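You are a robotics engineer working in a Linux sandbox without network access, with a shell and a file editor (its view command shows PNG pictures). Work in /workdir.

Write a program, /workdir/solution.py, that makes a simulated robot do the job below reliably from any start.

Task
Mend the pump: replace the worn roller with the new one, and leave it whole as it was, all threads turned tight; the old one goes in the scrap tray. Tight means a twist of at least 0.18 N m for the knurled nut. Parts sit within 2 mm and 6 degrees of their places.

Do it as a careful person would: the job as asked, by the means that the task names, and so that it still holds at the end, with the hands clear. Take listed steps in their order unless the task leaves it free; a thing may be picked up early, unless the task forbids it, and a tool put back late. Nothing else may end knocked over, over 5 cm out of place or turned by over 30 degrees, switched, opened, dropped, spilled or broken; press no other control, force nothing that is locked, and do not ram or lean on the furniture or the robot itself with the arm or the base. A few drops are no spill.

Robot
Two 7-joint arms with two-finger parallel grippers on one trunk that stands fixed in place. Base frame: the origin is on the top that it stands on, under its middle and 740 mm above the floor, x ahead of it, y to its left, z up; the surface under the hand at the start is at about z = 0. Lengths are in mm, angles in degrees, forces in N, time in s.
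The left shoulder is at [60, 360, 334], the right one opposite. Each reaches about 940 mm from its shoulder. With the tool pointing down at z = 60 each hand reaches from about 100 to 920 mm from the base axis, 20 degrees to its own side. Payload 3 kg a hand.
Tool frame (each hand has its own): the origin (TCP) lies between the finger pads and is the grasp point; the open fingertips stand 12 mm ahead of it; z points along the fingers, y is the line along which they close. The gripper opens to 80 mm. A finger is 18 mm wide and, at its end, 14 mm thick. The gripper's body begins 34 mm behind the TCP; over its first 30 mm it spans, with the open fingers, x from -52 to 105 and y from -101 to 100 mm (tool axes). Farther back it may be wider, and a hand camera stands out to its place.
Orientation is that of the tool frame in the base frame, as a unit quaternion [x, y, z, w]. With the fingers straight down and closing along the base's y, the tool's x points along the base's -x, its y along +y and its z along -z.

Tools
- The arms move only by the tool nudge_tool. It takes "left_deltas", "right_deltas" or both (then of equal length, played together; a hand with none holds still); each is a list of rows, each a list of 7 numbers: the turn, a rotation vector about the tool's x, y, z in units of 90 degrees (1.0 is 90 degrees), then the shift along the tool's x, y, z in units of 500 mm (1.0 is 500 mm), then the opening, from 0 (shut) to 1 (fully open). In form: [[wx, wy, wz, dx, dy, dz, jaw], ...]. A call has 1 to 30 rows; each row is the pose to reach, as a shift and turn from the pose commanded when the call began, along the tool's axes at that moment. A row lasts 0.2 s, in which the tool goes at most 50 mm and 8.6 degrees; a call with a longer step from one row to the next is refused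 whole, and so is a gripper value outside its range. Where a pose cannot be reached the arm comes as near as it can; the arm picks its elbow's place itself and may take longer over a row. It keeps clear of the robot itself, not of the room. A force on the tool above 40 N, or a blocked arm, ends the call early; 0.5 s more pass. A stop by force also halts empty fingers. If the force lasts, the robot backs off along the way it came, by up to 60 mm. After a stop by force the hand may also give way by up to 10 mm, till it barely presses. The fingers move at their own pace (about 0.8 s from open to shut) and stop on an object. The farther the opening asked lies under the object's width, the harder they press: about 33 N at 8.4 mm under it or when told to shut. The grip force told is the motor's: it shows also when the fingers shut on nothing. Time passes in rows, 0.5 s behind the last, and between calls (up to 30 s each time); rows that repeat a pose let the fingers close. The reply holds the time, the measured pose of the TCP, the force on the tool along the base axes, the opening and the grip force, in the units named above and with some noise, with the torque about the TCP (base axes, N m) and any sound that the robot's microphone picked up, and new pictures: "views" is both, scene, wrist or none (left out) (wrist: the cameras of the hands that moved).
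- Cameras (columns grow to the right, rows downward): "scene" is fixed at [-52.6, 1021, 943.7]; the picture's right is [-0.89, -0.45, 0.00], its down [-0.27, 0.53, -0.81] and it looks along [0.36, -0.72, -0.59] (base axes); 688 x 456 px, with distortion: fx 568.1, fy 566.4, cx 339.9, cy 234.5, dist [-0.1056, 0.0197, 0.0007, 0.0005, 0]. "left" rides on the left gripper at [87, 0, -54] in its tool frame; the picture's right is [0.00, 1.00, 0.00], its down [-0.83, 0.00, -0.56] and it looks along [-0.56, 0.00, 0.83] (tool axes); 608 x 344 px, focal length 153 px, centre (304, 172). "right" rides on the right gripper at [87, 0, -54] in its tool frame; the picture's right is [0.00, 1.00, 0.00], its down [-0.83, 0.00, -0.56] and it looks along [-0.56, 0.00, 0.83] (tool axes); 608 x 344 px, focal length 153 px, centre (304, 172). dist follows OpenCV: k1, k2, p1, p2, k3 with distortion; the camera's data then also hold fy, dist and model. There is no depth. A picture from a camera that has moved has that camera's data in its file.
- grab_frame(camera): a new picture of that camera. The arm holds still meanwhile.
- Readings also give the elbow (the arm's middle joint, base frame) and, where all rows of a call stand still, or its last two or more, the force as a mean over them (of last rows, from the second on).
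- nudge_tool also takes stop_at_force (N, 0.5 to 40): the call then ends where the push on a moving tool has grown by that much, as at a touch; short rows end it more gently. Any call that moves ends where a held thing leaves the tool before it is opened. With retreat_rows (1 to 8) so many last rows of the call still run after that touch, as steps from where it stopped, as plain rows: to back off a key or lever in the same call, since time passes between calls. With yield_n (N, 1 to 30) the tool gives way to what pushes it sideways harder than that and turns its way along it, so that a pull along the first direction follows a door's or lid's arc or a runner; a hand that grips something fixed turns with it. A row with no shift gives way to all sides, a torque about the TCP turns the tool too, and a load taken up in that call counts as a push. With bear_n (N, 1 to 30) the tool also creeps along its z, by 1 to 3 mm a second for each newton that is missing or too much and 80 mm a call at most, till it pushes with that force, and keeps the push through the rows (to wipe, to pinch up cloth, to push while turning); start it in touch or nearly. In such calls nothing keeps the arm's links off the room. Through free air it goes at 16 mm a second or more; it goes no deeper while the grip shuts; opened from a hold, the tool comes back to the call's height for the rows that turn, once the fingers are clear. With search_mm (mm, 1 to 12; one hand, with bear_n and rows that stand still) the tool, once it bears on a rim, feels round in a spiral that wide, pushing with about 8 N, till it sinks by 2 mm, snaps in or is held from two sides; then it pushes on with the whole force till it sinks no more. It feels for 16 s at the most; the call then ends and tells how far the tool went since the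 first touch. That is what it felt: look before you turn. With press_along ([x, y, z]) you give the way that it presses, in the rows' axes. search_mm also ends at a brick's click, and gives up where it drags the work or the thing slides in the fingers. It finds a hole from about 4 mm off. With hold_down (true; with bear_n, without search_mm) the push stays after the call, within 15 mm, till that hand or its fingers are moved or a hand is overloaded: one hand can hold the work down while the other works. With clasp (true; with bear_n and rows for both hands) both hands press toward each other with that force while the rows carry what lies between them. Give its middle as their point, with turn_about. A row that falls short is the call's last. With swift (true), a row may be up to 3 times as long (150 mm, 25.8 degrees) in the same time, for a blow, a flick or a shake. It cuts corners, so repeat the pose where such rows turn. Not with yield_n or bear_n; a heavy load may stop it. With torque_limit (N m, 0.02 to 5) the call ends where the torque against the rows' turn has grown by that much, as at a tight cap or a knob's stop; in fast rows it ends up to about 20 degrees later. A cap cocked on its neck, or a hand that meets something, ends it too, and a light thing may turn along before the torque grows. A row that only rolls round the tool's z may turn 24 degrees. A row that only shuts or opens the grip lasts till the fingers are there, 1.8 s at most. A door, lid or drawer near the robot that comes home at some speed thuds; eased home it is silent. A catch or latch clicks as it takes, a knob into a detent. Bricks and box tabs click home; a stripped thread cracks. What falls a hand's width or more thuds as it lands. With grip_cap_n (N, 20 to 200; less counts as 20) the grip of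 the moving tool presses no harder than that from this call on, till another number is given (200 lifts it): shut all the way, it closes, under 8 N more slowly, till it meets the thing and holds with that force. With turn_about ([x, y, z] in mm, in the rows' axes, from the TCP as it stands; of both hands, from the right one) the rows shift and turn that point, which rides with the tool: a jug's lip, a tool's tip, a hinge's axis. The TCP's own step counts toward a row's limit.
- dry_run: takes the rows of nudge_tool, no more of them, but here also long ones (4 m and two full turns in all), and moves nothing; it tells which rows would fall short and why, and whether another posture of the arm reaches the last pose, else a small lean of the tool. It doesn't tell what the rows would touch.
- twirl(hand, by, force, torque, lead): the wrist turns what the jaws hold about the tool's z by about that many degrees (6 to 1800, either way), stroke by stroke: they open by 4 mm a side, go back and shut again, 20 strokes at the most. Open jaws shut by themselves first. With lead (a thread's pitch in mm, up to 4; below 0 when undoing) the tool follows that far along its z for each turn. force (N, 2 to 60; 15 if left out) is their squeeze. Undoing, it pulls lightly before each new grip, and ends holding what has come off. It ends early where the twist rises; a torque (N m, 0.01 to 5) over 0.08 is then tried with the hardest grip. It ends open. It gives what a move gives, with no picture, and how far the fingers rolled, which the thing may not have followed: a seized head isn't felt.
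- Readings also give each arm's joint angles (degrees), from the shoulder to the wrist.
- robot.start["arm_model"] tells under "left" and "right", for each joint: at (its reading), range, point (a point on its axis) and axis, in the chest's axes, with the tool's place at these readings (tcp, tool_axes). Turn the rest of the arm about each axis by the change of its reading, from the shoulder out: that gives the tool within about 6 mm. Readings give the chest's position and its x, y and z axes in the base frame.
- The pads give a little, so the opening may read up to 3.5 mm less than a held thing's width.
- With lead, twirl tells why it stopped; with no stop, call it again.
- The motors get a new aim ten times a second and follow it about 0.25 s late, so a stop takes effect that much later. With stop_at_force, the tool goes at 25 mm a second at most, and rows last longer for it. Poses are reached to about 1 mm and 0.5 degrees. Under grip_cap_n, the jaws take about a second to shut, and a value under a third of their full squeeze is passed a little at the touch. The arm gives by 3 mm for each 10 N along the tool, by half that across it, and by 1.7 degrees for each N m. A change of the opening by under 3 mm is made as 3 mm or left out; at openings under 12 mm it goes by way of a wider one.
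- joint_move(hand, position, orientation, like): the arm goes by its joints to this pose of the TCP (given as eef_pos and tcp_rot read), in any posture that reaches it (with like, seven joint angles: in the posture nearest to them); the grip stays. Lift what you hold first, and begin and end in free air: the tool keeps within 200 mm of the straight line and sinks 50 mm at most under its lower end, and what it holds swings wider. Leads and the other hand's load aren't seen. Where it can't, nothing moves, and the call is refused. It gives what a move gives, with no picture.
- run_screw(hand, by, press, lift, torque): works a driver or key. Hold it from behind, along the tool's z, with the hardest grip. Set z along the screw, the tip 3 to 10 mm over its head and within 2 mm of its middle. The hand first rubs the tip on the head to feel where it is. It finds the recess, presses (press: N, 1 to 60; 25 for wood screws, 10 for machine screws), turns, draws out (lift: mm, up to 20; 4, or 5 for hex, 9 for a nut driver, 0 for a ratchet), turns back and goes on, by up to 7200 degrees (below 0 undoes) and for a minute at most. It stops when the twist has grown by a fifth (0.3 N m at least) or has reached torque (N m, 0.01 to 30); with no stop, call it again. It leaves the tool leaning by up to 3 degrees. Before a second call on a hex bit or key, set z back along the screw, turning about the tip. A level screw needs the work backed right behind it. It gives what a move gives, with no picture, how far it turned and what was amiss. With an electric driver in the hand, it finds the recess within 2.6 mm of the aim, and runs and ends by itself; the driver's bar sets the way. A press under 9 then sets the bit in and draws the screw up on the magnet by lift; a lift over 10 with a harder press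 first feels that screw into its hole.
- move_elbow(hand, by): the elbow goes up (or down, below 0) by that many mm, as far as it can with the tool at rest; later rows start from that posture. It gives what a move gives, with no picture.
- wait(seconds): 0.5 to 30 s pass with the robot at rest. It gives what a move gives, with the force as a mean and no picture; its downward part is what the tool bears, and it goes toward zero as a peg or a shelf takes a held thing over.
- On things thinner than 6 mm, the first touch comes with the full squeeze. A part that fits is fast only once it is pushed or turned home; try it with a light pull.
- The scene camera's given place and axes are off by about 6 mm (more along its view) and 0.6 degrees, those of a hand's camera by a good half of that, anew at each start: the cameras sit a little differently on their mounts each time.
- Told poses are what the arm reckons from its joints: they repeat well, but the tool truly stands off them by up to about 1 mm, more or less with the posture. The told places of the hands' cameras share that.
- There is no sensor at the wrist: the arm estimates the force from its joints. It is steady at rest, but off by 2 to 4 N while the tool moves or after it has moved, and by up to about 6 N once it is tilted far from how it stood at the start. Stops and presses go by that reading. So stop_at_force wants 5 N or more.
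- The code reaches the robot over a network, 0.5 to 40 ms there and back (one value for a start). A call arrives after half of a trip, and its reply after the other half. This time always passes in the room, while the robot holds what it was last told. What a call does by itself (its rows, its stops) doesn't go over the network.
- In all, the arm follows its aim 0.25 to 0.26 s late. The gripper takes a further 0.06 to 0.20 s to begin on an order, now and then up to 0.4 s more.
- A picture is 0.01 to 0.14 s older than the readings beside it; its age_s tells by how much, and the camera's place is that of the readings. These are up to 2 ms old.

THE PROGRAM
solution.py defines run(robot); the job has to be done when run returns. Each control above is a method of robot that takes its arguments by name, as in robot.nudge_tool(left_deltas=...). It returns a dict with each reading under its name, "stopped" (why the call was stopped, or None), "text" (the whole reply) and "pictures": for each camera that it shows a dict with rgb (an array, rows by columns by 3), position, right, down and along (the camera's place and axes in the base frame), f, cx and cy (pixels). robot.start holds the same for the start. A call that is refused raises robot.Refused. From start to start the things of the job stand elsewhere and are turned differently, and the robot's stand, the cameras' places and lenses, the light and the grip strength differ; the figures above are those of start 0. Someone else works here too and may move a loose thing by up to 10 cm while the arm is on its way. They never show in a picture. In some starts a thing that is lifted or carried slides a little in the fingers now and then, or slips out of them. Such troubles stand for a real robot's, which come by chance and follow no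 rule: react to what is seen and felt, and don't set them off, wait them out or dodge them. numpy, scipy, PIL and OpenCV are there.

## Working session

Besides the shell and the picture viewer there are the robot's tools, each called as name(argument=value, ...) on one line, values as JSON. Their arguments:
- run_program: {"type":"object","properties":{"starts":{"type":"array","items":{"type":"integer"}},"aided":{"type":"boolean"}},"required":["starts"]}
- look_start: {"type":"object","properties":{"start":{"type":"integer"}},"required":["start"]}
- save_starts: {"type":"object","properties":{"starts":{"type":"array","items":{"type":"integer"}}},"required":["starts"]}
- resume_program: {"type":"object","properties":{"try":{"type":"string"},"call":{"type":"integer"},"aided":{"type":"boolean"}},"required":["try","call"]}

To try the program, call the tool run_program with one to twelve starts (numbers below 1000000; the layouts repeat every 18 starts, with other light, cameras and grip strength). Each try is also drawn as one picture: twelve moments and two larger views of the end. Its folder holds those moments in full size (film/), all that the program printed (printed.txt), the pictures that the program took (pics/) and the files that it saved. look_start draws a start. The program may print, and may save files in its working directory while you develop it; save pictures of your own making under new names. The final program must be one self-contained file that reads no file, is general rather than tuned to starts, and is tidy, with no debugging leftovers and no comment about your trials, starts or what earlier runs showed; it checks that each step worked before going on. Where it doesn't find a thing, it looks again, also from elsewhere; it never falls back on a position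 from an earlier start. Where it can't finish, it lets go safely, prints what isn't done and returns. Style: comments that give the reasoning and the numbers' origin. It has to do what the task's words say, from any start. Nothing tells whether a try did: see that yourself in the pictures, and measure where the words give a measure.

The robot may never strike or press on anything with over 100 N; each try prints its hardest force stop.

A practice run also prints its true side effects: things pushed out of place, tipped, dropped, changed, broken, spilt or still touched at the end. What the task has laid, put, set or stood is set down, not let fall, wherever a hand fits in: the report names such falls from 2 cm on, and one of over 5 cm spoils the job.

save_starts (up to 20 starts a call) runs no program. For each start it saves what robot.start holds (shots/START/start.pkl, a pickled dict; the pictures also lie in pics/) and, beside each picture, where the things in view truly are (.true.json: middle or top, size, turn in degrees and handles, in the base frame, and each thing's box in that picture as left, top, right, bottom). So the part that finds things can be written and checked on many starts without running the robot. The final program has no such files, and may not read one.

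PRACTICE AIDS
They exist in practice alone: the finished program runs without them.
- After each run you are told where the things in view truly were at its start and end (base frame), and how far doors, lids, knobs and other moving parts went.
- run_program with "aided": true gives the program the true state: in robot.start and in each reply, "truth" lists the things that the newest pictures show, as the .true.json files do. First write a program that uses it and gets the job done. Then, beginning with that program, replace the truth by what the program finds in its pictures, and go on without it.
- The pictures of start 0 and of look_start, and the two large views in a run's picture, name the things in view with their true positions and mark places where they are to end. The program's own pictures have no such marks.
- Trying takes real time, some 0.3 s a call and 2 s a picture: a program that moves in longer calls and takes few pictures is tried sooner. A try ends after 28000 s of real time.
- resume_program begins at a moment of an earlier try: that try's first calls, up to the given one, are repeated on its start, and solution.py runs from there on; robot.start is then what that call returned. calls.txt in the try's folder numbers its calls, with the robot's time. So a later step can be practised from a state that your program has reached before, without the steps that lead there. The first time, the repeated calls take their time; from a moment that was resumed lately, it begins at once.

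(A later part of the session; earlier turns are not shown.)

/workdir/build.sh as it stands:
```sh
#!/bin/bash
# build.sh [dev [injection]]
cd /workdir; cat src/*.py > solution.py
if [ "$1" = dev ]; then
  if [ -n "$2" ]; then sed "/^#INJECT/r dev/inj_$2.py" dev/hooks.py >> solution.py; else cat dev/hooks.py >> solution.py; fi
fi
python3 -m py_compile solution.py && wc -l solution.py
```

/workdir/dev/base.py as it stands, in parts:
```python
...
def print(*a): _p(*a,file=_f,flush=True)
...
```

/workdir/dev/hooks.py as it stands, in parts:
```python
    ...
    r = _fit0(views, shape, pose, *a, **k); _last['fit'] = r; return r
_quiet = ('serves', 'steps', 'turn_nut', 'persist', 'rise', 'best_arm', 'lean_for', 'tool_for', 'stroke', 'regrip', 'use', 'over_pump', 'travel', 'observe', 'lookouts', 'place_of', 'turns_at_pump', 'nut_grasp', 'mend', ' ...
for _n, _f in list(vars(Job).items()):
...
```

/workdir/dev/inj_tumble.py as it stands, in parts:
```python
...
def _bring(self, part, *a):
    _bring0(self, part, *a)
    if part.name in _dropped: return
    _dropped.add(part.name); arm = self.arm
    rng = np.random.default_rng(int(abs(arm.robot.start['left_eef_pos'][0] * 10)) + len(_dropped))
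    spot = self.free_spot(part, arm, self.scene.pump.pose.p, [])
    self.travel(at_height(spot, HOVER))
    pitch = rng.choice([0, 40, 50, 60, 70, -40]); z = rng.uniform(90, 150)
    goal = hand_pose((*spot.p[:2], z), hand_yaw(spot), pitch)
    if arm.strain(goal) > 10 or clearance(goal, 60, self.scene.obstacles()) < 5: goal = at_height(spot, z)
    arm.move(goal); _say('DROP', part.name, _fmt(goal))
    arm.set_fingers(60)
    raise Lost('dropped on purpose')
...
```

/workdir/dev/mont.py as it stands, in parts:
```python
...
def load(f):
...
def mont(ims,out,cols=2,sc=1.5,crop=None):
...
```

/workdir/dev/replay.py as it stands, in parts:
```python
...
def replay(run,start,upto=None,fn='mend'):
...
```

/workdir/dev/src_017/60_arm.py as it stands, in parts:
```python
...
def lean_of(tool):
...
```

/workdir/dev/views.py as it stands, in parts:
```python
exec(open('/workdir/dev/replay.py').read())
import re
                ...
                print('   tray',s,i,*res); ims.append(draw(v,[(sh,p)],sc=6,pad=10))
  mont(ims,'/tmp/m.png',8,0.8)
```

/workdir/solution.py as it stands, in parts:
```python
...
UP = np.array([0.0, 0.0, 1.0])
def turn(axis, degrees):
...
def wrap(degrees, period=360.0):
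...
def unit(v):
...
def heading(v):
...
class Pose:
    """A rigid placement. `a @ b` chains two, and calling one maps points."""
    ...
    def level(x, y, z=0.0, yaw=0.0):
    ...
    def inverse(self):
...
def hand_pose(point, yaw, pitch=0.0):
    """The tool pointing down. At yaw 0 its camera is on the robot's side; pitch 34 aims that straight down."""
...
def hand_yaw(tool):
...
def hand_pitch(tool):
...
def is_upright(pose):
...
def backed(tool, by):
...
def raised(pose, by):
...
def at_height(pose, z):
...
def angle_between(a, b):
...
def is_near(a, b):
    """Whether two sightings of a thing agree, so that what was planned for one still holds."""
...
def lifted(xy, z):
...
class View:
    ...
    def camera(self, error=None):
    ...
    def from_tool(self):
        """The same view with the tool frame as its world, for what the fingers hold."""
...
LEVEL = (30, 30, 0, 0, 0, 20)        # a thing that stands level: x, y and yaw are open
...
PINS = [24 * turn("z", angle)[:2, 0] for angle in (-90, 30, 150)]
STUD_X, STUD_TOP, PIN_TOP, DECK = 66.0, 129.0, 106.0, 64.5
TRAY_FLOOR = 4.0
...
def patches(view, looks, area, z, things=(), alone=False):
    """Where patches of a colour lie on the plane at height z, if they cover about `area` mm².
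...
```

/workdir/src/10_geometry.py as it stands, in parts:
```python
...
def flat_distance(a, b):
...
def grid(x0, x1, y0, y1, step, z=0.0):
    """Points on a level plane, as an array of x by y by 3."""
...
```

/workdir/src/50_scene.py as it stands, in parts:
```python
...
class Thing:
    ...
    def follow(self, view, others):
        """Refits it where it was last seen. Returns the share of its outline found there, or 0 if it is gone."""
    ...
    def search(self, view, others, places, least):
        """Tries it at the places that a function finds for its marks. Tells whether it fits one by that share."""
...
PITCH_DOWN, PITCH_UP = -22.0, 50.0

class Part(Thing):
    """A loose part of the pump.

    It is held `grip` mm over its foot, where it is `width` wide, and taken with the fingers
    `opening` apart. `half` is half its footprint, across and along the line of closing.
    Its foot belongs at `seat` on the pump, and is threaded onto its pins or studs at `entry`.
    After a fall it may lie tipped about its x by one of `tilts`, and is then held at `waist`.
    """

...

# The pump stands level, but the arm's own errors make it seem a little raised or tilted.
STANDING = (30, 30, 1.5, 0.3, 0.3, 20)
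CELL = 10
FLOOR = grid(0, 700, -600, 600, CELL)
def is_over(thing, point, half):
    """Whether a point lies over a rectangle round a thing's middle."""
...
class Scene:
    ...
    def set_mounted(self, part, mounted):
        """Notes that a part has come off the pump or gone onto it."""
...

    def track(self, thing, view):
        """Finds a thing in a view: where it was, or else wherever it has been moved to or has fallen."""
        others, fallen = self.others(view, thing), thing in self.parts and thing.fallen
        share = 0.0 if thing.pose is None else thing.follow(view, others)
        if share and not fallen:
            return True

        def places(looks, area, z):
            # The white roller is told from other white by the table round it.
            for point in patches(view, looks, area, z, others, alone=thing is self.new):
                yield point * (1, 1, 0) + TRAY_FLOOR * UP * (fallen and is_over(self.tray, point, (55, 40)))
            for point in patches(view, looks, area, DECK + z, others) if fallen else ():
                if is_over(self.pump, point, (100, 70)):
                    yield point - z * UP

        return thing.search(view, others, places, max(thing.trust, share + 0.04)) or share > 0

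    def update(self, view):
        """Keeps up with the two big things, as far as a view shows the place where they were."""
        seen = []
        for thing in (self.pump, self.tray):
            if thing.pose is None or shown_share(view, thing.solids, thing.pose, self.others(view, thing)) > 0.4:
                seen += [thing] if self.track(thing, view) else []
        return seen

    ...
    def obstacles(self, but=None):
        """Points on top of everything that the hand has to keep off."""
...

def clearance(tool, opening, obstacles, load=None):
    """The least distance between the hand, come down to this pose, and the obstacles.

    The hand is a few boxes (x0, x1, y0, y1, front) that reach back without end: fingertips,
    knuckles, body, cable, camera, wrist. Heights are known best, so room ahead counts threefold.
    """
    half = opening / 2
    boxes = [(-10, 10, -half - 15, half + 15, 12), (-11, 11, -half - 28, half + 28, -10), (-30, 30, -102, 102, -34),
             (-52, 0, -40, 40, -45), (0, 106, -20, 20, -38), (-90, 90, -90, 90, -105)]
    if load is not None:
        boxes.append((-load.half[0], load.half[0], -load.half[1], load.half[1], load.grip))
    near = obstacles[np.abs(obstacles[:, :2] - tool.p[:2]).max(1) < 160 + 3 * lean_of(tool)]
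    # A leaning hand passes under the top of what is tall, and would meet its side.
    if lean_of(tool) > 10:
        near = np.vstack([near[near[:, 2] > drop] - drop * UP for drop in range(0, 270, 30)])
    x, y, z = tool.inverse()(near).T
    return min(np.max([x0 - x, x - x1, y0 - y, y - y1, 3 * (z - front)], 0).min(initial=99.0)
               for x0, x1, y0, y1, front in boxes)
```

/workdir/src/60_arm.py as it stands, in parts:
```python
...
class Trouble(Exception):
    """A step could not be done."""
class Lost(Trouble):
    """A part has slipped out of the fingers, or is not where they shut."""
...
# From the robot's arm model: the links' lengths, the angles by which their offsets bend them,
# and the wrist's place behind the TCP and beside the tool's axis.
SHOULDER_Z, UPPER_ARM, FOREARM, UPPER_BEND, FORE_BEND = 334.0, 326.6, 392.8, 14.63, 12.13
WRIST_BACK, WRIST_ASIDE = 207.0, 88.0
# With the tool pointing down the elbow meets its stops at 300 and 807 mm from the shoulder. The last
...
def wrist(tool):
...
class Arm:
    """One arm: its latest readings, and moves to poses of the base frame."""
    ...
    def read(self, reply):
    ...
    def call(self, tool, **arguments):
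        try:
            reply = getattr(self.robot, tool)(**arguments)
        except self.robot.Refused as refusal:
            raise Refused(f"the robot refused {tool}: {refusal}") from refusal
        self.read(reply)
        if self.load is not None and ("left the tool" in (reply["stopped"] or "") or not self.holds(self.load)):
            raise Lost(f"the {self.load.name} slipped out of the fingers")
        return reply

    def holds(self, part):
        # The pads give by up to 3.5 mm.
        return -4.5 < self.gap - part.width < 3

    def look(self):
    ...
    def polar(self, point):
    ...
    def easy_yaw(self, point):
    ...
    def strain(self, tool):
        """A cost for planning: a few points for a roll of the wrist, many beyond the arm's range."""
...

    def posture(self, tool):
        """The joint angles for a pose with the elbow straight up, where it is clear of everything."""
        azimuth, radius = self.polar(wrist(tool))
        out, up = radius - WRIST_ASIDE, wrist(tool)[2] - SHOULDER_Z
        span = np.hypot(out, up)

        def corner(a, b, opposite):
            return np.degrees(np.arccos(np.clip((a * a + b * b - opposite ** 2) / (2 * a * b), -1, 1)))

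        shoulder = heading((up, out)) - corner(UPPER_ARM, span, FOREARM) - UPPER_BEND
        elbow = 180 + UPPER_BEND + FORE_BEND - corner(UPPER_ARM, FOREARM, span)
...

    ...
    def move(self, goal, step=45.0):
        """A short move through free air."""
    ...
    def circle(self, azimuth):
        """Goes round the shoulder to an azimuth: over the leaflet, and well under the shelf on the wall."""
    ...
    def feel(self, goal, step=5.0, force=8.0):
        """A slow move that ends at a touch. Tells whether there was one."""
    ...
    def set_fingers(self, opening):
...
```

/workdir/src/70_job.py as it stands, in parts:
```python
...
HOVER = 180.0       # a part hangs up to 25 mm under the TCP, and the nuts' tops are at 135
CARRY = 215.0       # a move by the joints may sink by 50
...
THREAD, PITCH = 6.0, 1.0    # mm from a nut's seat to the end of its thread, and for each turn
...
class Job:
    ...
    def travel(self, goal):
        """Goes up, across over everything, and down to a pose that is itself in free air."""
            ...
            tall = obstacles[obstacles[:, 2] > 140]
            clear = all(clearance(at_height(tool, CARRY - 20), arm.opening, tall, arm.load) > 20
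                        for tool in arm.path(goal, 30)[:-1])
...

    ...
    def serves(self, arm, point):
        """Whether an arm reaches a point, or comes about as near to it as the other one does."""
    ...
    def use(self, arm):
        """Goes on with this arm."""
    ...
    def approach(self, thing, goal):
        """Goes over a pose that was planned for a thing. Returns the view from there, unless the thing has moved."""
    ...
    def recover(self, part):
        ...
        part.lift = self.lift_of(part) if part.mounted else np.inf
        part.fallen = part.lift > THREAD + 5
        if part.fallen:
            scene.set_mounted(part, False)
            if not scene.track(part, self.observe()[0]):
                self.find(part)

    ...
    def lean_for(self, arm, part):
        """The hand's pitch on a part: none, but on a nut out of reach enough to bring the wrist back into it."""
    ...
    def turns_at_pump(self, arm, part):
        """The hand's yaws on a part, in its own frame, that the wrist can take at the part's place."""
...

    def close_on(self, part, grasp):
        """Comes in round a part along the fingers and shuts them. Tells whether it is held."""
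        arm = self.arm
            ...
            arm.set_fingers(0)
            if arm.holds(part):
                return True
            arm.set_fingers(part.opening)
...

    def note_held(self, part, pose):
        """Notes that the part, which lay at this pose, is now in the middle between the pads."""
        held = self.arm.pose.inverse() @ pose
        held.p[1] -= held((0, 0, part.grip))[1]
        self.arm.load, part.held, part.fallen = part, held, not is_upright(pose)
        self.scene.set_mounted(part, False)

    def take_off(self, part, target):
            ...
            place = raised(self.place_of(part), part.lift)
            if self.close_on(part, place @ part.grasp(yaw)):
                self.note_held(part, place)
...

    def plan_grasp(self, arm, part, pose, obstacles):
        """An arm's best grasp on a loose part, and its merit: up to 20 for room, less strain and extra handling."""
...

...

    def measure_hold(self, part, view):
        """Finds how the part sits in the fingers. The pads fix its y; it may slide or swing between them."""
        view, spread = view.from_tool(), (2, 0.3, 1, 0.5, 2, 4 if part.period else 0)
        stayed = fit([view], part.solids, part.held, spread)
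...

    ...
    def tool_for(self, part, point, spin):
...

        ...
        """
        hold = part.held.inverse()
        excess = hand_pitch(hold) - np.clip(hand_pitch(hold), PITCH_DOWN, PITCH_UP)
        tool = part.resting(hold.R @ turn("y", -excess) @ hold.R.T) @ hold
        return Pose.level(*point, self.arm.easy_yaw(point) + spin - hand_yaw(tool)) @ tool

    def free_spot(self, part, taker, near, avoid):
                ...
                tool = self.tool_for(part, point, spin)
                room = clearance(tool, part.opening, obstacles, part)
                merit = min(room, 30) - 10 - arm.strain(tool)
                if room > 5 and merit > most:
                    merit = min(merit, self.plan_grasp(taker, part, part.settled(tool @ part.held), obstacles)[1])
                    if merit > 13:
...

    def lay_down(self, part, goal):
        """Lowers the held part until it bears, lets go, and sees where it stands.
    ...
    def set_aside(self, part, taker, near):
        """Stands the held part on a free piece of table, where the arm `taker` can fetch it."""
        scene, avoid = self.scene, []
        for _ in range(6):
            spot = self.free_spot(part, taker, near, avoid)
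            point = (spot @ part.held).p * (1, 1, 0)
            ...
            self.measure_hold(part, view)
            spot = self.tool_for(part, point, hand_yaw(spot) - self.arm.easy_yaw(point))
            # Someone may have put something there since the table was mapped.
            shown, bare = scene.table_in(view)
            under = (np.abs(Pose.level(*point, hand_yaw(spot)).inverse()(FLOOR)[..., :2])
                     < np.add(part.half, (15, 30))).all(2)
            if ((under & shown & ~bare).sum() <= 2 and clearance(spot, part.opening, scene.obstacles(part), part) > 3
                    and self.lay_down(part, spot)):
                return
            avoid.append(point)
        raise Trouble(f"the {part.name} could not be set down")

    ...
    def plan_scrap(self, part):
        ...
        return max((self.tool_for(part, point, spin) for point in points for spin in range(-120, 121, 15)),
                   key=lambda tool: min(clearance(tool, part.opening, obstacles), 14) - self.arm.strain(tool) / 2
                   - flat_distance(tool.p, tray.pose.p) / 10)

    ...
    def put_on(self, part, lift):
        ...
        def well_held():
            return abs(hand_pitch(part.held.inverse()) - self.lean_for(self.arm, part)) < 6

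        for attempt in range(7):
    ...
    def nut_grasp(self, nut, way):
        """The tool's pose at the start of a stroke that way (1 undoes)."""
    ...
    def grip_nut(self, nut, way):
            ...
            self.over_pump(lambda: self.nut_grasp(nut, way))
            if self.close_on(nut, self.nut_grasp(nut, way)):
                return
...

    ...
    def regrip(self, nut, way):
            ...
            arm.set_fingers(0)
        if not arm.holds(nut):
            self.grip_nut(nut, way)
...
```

View /workdir/runs/018_start61/film/10_559s.png

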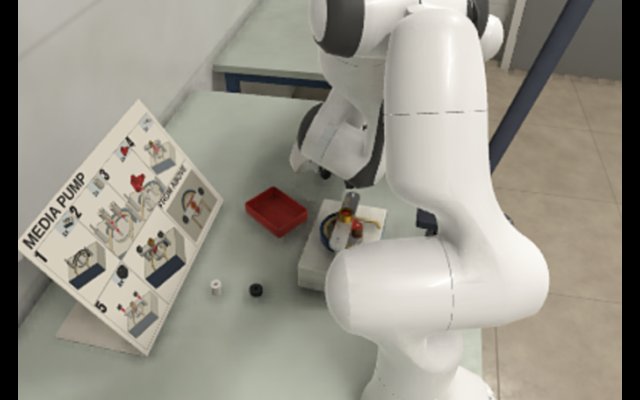

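```bash
cd /workdir && cp -r src dev/src_018 && python3 - <<'E'
import re
def sub(path, old, new):
    s=open(path).read(); assert s.count(old)==1, (path, s.count(old), old[:60]); open(path,'w').write(s.replace(old,new))
S='src/50_scene.py'; A='src/60_arm.py'; J='src/70_job.py'
# ---- Part
s=open(S).read()
a=s.index('class Part(Thing):'); b=s.index('# The pump stands level, but')
s=s[:a]+'''def is_by_ends(held):
    """Whether the fingers close along the axis of a part that has this pose in the tool frame."""
    return abs(held.R[1, 2]) > 0.7


def righting(held):
    """The hand's pitch that brings a part with this pose in the tool frame nearest to upright."""
    return 0.0 if is_by_ends(held) else float(np.clip(hand_pitch(held.inverse()), PITCH_DOWN, PITCH_UP))


class Part(Thing):
    """A loose part of the pump.

    It is held `grip` mm over its foot, where it is `width` wide, and taken with the fingers
    `opening` apart. Its foot belongs at `seat` on the pump, and is threaded onto its pins or
    studs at `entry`. After a fall it may lie tipped about its x by one of `tilts`, and is then
    held `waist` mm from its foot. A `reversible` one is the same from both ends.
    """

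    def __init__(self, name, shape, marks, period, trust, grip, width, opening, seat, entry, tilts, waist,
                 reversible=False):
        super().__init__(name, shape, marks, period, trust)
        self.grip, self.width, self.opening = grip, width, opening
        self.seat, self.entry = Pose(seat), entry
        self.tilts, self.waist, self.reversible = tilts, waist, reversible
        self.hull = np.vstack([lifted(s.xy, z) for s in self.solids if s.planes is not None for z in (s.z0, s.z1)])
        self.length = self.hull[:, 2].max()
        self.mounted = True
        self.lift = 0.0             # how far over its seat it is while mounted
        self.fallen = False         # whether it may lie tipped
        self.judged_from = np.inf   # the distance of the nearest view that told how it lies
        self.held = None            # its pose in the tool frame while it is in the fingers

    def span(self, held):
        """How far apart it keeps the fingers."""
        return self.length if is_by_ends(held) else self.width

    def resting(self, R):
        """Its pose, turned like this, with its lowest point on the table."""
        return Pose(-(self.hull @ R.T)[:, 2].min() * UP, R)

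    def settled(self, pose):
        """How it comes to lie when it is let go at this pose, touching what is under it."""
        tilt = min((0, *self.tilts), key=lambda tilt: abs(tilt - pose.tilt))
        yaw = heading(pose.R[:, 2]) - 90 if tilt else pose.yaw
        return Pose.level(*pose.p[:2], pose(self.hull)[:, 2].min(), yaw) @ self.resting(turn("x", -tilt))

    def ways_to_lie(self):
        ways = super().ways_to_lie()
        for tilt in self.tilts if self.fallen else ():
            rest = self.resting(turn("x", -tilt))
            ways.append(([Pose.level(0, 0, 0, yaw) @ rest for yaw in range(0, 360, 10)], LEVEL))
        return ways

    def grasp(self, yaw=90.0, pitch=0.0):
        """The tool's pose in the part's frame. At 90 the fingers close along the part's x."""
        return hand_pose((0, 0, self.grip), yaw, pitch)

    def tipped_grasps(self, lying):
        """The (tool's pose, its own pose) for each way to take it as it lies: across, or a round one by its ends."""
        for pose in [lying] + self.reversible * [lying @ Pose(self.length * UP, turn("y", 180))]:
            point = pose((0, 0, self.waist))
            # The corners of the fingertips are 15 mm from the TCP.
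            point[2] = max(point[2], pose(self.hull)[:, 2].min() + 17)
            for yaw in pose.yaw + np.arange(0, 360, 15):
                along = abs(hand_pose(point, yaw).R[:, 1] @ pose.R[:, 2])
                if along < 0.02 or (along > 0.98 and not self.period):
                    middle = point + (along > 0.5) * (self.length / 2 - self.waist) * pose.R[:, 2]
                    yield from ((hand_pose(middle, yaw, pitch), pose) for pitch in (PITCH_DOWN, 0, 25, PITCH_UP))


def make_parts():
    nuts = [Part(f"knurled nut {i + 1}", nut_shape, [(is_black, 550, (0, 0, 12))], 0, 0.55,
                 grip=17, width=25, opening=42, seat=(x, 0, 117), entry=STUD_TOP, tilts=(54, 90, 180), waist=12)
            for i, x in enumerate((-STUD_X, STUD_X))]
    bridge = Part("bridge", bridge_shape, [(is_brass, 600, (0, 0, 18))], 180, 0.55,
                  grip=22, width=27.5, opening=45, seat=(0, 0, 109), entry=STUD_TOP, tilts=(93,), waist=23)
    plate = Part("roller plate", plate_shape, [(is_red, 2000, (0, 0, 5))], 120, 0.55,
                 grip=22, width=15, opening=32, seat=(0, 0, 102), entry=PIN_TOP, tilts=(121,), waist=23)
    # The rollers are held at their very top: any lower, the gripper's body would meet the studs.
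    roller = dict(grip=25, width=20.5, opening=35, seat=(*PINS[0], 76), entry=PIN_TOP, tilts=(90,), waist=17,
                  reversible=True)
    worn = Part("worn roller", roller_shape, [(is_brown, 450, (0, 0, 15))], 0, 0.6, **roller)
    new = Part("new roller", roller_shape, [(is_white, 450, (0, 0, 18))], 0, 0.65, **roller)
    new.mounted = False
    return nuts, bridge, plate, worn, new


'''+s[b:]
a=s.index('    def track(self, thing, view):'); b=s.index('    def update(self, view):')
s=s[:a]+'''    def may_stand_at(self, point):
        """Whether a point is on the open table, as far as that has been mapped. The leaflet shows parts too."""
        return not self.free.any() or np.linalg.norm(FLOOR[self.free][:, :2] - point[:2], axis=1).min() < 2 * CELL

    def track(self, thing, view):
        """Finds a thing in a view: where it was, or else wherever it has been moved to or has fallen."""
        others, fallen = self.others(view, thing), thing in self.parts and thing.fallen
        share = 0.0 if thing.pose is None else thing.follow(view, others)
        # From afar an upturned part can pass for an upright one, so only as near a view may judge that anew.
        if share and not (fallen and np.linalg.norm(view.camera().p - thing.pose.p) < thing.judged_from + 20):
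            return True

        def places(looks, area, z):
            # The white roller is told from other white by the table round it.
            for point in patches(view, looks, area, z, others, alone=thing is self.new):
                if self.may_stand_at(point) and not (fallen and is_over(self.pump, point, (104, 74))):
                    yield point * (1, 1, 0) + TRAY_FLOOR * UP * (fallen and is_over(self.tray, point, (55, 40)))
            for point in patches(view, looks, area, DECK + z, others) if fallen else ():
                if is_over(self.pump, point, (100, 70)):
                    yield point - z * UP

        found = thing.search(view, others, places, max(thing.trust, share + 0.04)) or share > 0
        if found and fallen:
            thing.judged_from = np.linalg.norm(view.camera().p - thing.pose.p)
        return found

'''+s[b:]
a=s.index('\n\ndef clearance(')
s=s[:a]
open(S,'w').write(s)

# ---- Arm
sub(A,'''        if self.load is not None and ("left the tool" in (reply["stopped"] or "") or not self.holds(self.load)):
            raise Lost(f"the {self.load.name} slipped out of the fingers")
        return reply

    def holds(self, part):
        # The pads give by up to 3.5 mm.
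        return -4.5 < self.gap - part.width < 3
''','''        load = self.load
        if load is not None and ("left the tool" in (reply["stopped"] or "") or not self.holds(load.span(load.held))):
            raise Lost(f"the {load.name} slipped out of the fingers")
        return reply

    def holds(self, width):
        # The pads give by up to 3.5 mm.
        return -4.5 < self.gap - width < 3
''')
sub(A,'''    def posture(self, tool):''','''    def room(self, tool, opening, obstacles, load=None):
        """The least distance between hand or wrist, come down to this pose, and the obstacles.

        The hand is a few boxes (x0, x1, y0, y1, front) that reach back without end: fingertips,
        knuckles, body, cable, camera, flange. Heights are known best, so room ahead counts threefold.
        """
        half = opening / 2
        boxes = [(-10, 10, -half - 15, half + 15, 12), (-11, 11, -half - 28, half + 28, -10),
                 (-30, 30, -102, 102, -34), (-52, 0, -40, 40, -45), (0, 106, -20, 20, -38), (-90, 90, -90, 90, -105)]
        if load is not None:
            low, high = np.sort(load.held(load.hull), 0)[[0, -1]]
            boxes.append((low[0], high[0], low[1], high[1], high[2]))
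        near = obstacles[np.abs(obstacles[:, :2] - tool.p[:2]).max(1) < 170 + 3 * lean_of(tool)]
        # A leaning hand passes under the top of what is tall, and would meet its side.
        if lean_of(tool) > 10:
            near = np.vstack([near[near[:, 2] > drop] - drop * UP for drop in range(0, 270, 30)])
        x, y, z = tool.inverse()(near).T
        gaps = [np.max([x0 - x, x - x1, y0 - y, y - y1, 3 * (z - front)], 0) for x0, x1, y0, y1, front in boxes]
        # The wrist is a ball on the shoulder's side of the tool's axis, and dips when the hand leans that way.
        side = np.cross(tool.R[:, 2], turn("z", self.polar(tool.p)[0])[:, 0])
        ball = wrist(tool) + WRIST_ASIDE * unit(np.cross(tool.R[:, 2], side))
        return np.min([*gaps, 3 * (np.linalg.norm(near - ball, axis=1) - WRIST_RADIUS)], initial=99.0)

    def posture(self, tool):''')
sub(A,'''# and the wrist's place behind the TCP and beside the tool's axis.''','''# and the wrist's place behind the TCP and beside the tool's axis, and its size.''')
sub(A,'WRIST_BACK, WRIST_ASIDE = 207.0, 88.0','WRIST_BACK, WRIST_ASIDE, WRIST_RADIUS = 207.0, 88.0, 78.0')

# ---- Job
sub(J,'all(clearance(at_height(tool, CARRY - 20)','all(arm.room(at_height(tool, CARRY - 20)')
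sub(J,'''    def close_on(self, part, grasp):
        """Comes in round a part along the fingers and shuts them. Tells whether it is held."""''','''    def close_on(self, part, grasp, width):
        """Comes in round a part along the fingers and shuts them. Tells whether they hold something that wide."""''')
sub(J,'''            if arm.holds(part):
                return True''','''            if arm.holds(width):
                return True''')
sub(J,'''        held.p[1] -= held((0, 0, part.grip))[1]
        self.arm.load, part.held, part.fallen = part, held, not is_upright(pose)
''','''        held.p[1] -= held((0, 0, part.length / 2))[1]
        self.arm.load, part.held = part, held
        part.fallen, part.judged_from = not is_upright(pose), np.inf
''')
sub(J,'self.close_on(part, place @ part.grasp(yaw)):','self.close_on(part, place @ part.grasp(yaw), part.width):')
sub(J,'self.close_on(nut, self.nut_grasp(nut, way)):','self.close_on(nut, self.nut_grasp(nut, way), nut.width):')
sub(J,'if not arm.holds(nut):','if not arm.holds(nut.width):')
s=open(J).read()
a=s.index('    def plan_grasp(self'); b=s.index('    def measure_hold(')
s=s[:a]+'''    def suits_fitting(self, arm, part, held):
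        """Whether a part with this pose in the tool frame can go onto the pump without a new grip."""
        hold = held.inverse()
        return (abs(hand_pitch(hold) - self.lean_for(arm, part)) < 6
                and (not part.period or abs(wrap(hand_yaw(hold) - 90, part.period)) < 12))

    def grasps(self, arm, part, pose):
        """The ways to take a loose part: the tool's pose, the part's pose, and a cost for the handling still to come."""
        if not is_upright(pose):
            for tool, alike in part.tipped_grasps(pose):
                held = tool.inverse() @ alike
                left = (hand_pose((0, 0, 0), 0, righting(held)) @ held).tilt
                yield tool, alike, left - max(pose.tilt - (PITCH_UP - PITCH_DOWN), 0)
            return
        fitting = self.turns_at_pump(arm, part)
        for pitch in (self.lean_for(arm, part), 15, -15, 30, PITCH_UP):
            for yaw in np.arange(90, 450, 15):
                grasp = part.grasp(yaw, pitch)
                if self.suits_fitting(arm, part, grasp.inverse()):
                    yield pose @ grasp, pose, abs(pitch - self.lean_for(arm, part)) + 30 * (part.period and yaw not in fitting)
                else:
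                    yield pose @ grasp, pose, 50 + abs(pitch) / 5

    def plan_grasp(self, arm, part, pose, obstacles, failed=()):
        """An arm's best grasp on a loose part: its merit (up to 20 for room, less the costs), the tool's pose
        and the part's pose in the tool frame. Grasps like the failed ones come last."""
        options = [(cost + arm.strain(tool) + 40 * sum(angle_between(tool, f) < 20 for f in failed), tool, alike)
                   for tool, alike, cost in self.grasps(arm, part, pose)]
        best = -np.inf, None, None
        for cost, tool, alike in sorted(options, key=lambda option: option[0]):
            if 20 - cost <= best[0]:
                break
            room = min(arm.room(tool, part.opening, obstacles), 20)
            if room > 1 and room - cost > best[0]:
                best = room - cost, tool, tool.inverse() @ alike
        return best

    def pick_up(self, part, target):
        """Takes a loose part, if possible with an arm that also reaches the target."""
        failed = []

        def plan(arm):
            return self.plan_grasp(arm, part, part.pose, self.scene.obstacles(part), failed)

        for _ in range(8):
            # Each change of arms, and each handing over by way of the table, is one more chance to lose it.
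            self.use(max(self.arms, key=lambda a: plan(a)[0] + 25 * (a is self.arm) + 60 * self.serves(a, target)))
            arm, (_, grasp, _) = self.arm, plan(self.arm)
            if grasp is None:
                raise Trouble(f"there is no room for the hand round the {part.name}")
            arm.set_fingers(part.opening)
            if not self.approach(part, backed(grasp, 40)):
                continue
            (_, grasp, held), before = plan(arm), part.pose
            if grasp is None:
                continue
            self.travel(at_height(backed(grasp, 40), HOVER))
            if not arm.feel(backed(grasp, 40), step=10):
                # A last look with the fingertips just short of it.
                if not (self.scene.track(part, arm.look()) and is_near(part.pose, before)):
                    continue
                grasp = part.pose @ before.inverse() @ grasp
                if self.close_on(part, grasp, part.span(held)):
                    self.note_held(part, grasp @ held)
                    arm.move(raised(arm.pose, 30), step=10)
                    return
            failed.append(grasp)
        raise Trouble(f"the {part.name} could not be picked up")

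'''+s[b:]
open(J,'w').write(s)
sub(J,'''        view, spread = view.from_tool(), (2, 0.3''','''        if part.fallen:
            return      # it is only set down again, and looked at then
        view, spread = view.from_tool(), (2, 0.3''')
sub(J,'''        hold = part.held.inverse()
        excess = hand_pitch(hold) - np.clip(hand_pitch(hold), PITCH_DOWN, PITCH_UP)
        tool = part.resting(hold.R @ turn("y", -excess) @ hold.R.T) @ hold
        return Pose.level(*point, self.arm.easy_yaw(point) + spin - hand_yaw(tool)) @ tool
''','''        tool = hand_pose(point, self.arm.easy_yaw(point) + spin, righting(part.held))
        return Pose(point) @ part.resting(tool.R @ part.held.R) @ part.held.inverse()
''')
sub(J,'room = clearance(tool, part.opening, obstacles, part)','room = arm.room(tool, part.opening, obstacles, part)')
sub(J,'part.settled(tool @ part.held), obstacles)[1])','part.settled(tool @ part.held), obstacles)[0])')
sub(J,'''        scene, avoid = self.scene, []
        for _ in range(6):
            spot = self.free_spot''','''        arm, scene, avoid = self.arm, self.scene, []
        for _ in range(6):
            spot = self.free_spot''')
sub(J,'''hand_yaw(spot) - self.arm.easy_yaw(point))''','''hand_yaw(spot) - arm.easy_yaw(point))''')
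sub(J,'''            under = (np.abs(Pose.level(*point, hand_yaw(spot)).inverse()(FLOOR)[..., :2])
                     < np.add(part.half, (15, 30))).all(2)
            if ((under & shown & ~bare).sum() <= 2 and clearance(spot, part.opening, scene.obstacles(part), part) > 3
                    and self.lay_down(part, spot)):
                return
''','''            outline_there = (spot @ part.held)(part.hull)[:, :2]
            in_way = sum(np.linalg.norm(outline_there - cell[:2], axis=1).min() < 22 for cell in FLOOR[shown & ~bare])
            if in_way <= 2 and arm.room(spot, part.opening, scene.obstacles(part), part) > 3 and self.lay_down(part, spot):
                return
''')
sub(J,'min(clearance(tool, part.opening, obstacles), 14)','min(self.arm.room(tool, part.opening, obstacles), 14)')
sub(J,'''            return abs(hand_pitch(part.held.inverse()) - self.lean_for(self.arm, part)) < 6
''','''            return self.suits_fitting(self.arm, part, part.held)
''')
sub(J,'''        part.fallen = part.lift > THREAD + 5
''','''        part.fallen, part.judged_from = part.lift > THREAD + 5, np.inf
''')
E
sed -i "s/_quiet = ('serves',/_quiet = ('suits_fitting', 'grasps', 'serves',/" dev/hooks.py
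sed -i 's/clearance(goal, 60, self.scene.obstacles())/arm.room(goal, 60, self.scene.obstacles())/' dev/inj_tumble.py
grep -n "clearance\|\.half" src/*.py; ./build.sh dev; python3 -m pyflakes solution.py 2>/dev/null | head; awk 'length>120{print FILENAME": "FNR}' src/*.py
```

```text
1755 solution.py
src/70_job.py: 239
src/70_job.py: 251
src/70_job.py: 395
src/70_job.py: 568
```

```bash
cd /workdir && cat > dev/t_grasp.py <<'E'
exec(open('/workdir/dev/replay.py').read())
import time
rng=np.random.default_rng(0)
for s in (54,55,62,68):
    job,robot=replay('018',s,None,'survey'); sc=job.scene
    for p in sc.parts: 
        if p is not sc.new: sc.set_mounted(p,p is not sc.worn and False)
    out=[]
    for part in (sc.nuts[0],sc.bridge,sc.plate,sc.worn):
        for tilt in (0,*part.tilts):
            ok=n=0; t=time.time()
            while n<25:
                pt=sc.pump.pose((rng.uniform(-220,220),rng.uniform(-200,200),0))*(1,1,0)
                pose=Pose.level(*pt,rng.uniform(0,360))@part.resting(turn('x',-tilt))
                H=pose(part.hull)
                if any(is_over(sc.pump,h,(101,71)) or is_over(sc.tray,h,(61,46)) for h in H[::3]) or not sc.may_stand_at(pt) or pt[0]<120: continue
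                n+=1; ob=sc.obstacles(part)
                ok+=max(job.plan_grasp(a,part,pose,ob)[0] for a in job.arms)>-150
            out.append(f'{part.name[:6]}{tilt}:{ok}/{n} {(time.time()-t)/n:.2f}s')
    print(s,*out)
E
python3 dev/t_grasp.py
```

```text
54 knurle0:18/25 0.10s knurle54:9/25 0.01s knurle90:13/25 0.02s knurle180:18/25 0.08s bridge0:17/25 0.08s bridge93:13/25 0.01s roller0:20/25 0.07s roller121:6/25 0.01s worn r0:21/25 0.06s worn r90:18/25 0.03s
55 knurle0:15/25 0.12s knurle54:10/25 0.01s knurle90:9/25 0.03s knurle180:8/25 0.13s bridge0:10/25 0.14s bridge93:12/25 0.01s roller0:17/25 0.10s roller121:5/25 0.02s worn r0:12/25 0.13s worn r90:8/25 0.05s
62 knurle0:13/25 0.12s knurle54:13/25 0.01s knurle90:17/25 0.02s knurle180:22/25 0.08s bridge0:15/25 0.12s bridge93:11/25 0.01s roller0:18/25 0.09s roller121:18/25 0.01s worn r0:18/25 0.10s worn r90:15/25 0.04s
68 knurle0:12/25 0.15s knurle54:7/25 0.02s knurle90:10/25 0.02s knurle180:14/25 0.11s bridge0:10/25 0.14s bridge93:7/25 0.02s roller0:13/25 0.13s roller121:7/25 0.02s worn r0:15/25 0.10s worn r90:12/25 0.04s
```

```bash
cd /workdir && cat > dev/t_grasp2.py <<'E'
exec(open('/workdir/dev/replay.py').read())
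ims=[]
for s in (55,68):
    job,robot=replay('018',s,None,'survey'); sc=job.scene
    for p in sc.parts: 
        if p is not sc.new: sc.set_mounted(p,False)
    for part,tilt in ((sc.nuts[0],0),(sc.worn,90)):
        ob=sc.obstacles(part); im=np.full((700,900,3),255,np.uint8)
        px=lambda p:(int(450-p[1]),int(700-p[0]))
        for o in ob: cv2.circle(im,px(o),2,(int(255-o[2]*.9),)*3,-1)
        rng=np.random.default_rng(0)
        for pt in grid(60,640,-420,420,30).reshape(-1,3):
            if flat_distance(pt,sc.pump.pose.p)>300: continue
            pose=Pose.level(*pt,rng.uniform(0,360))@part.resting(turn('x',-tilt)); H=pose(part.hull)
            if any(is_over(sc.pump,h,(101,71)) or is_over(sc.tray,h,(61,46)) for h in H[::3]) or not sc.may_stand_at(pt): continue
            m=max(job.plan_grasp(a,part,pose,ob)[0] for a in job.arms)
            cv2.circle(im,px(pt),8,(0,200,0) if m>-20 else (230,200,0) if m>-100 else (0,0,255) if m>-1e9 else (255,0,0),-1)
        ims.append(im)
mont(ims,'/tmp/m.png',2,0.7)
E
python3 dev/t_grasp2.py
```

```text
(no output)
```

View /tmp/m.png

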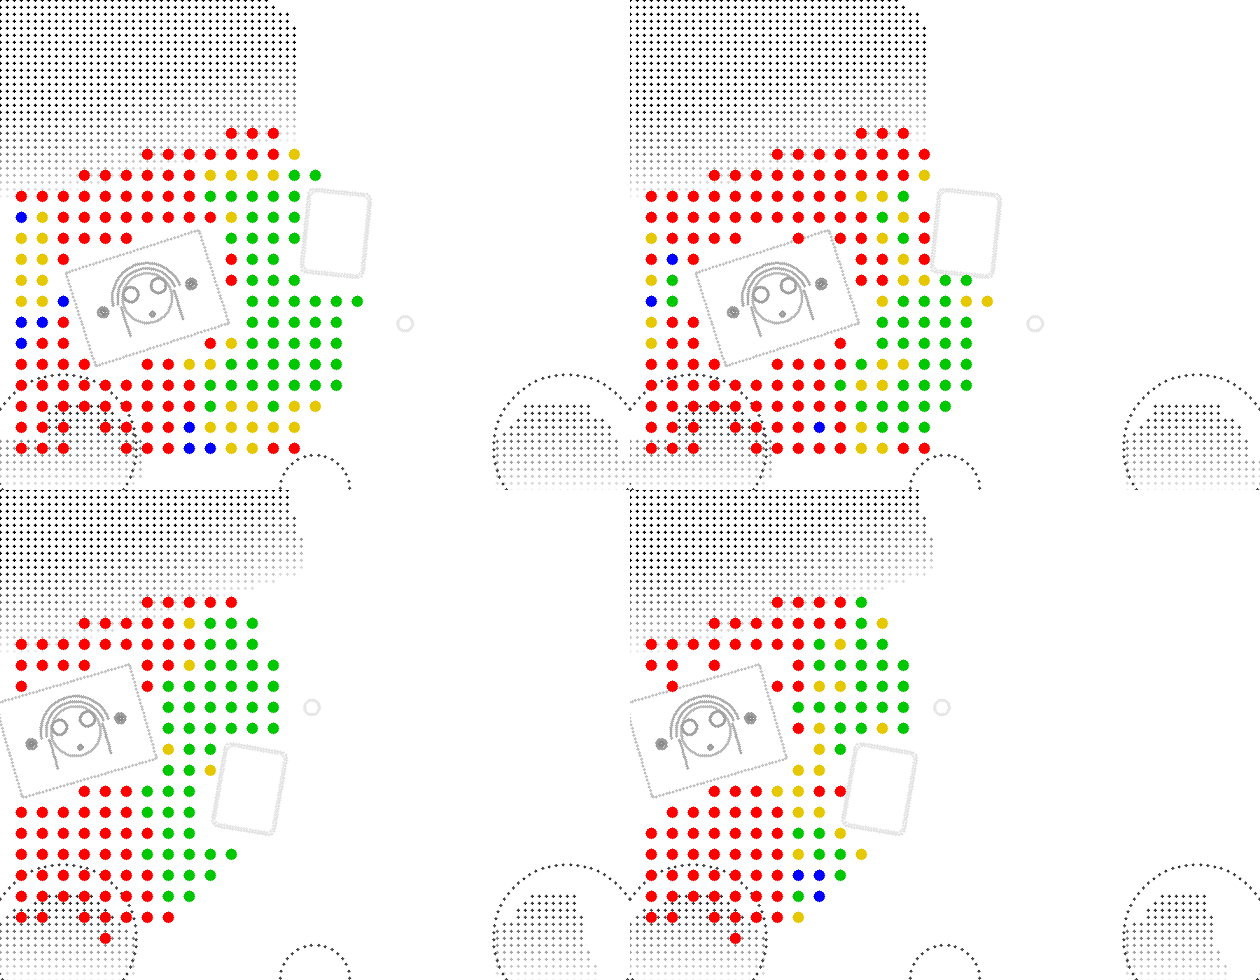

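```bash
cd /workdir
./build.sh dev
```

```text
1755 solution.py
```

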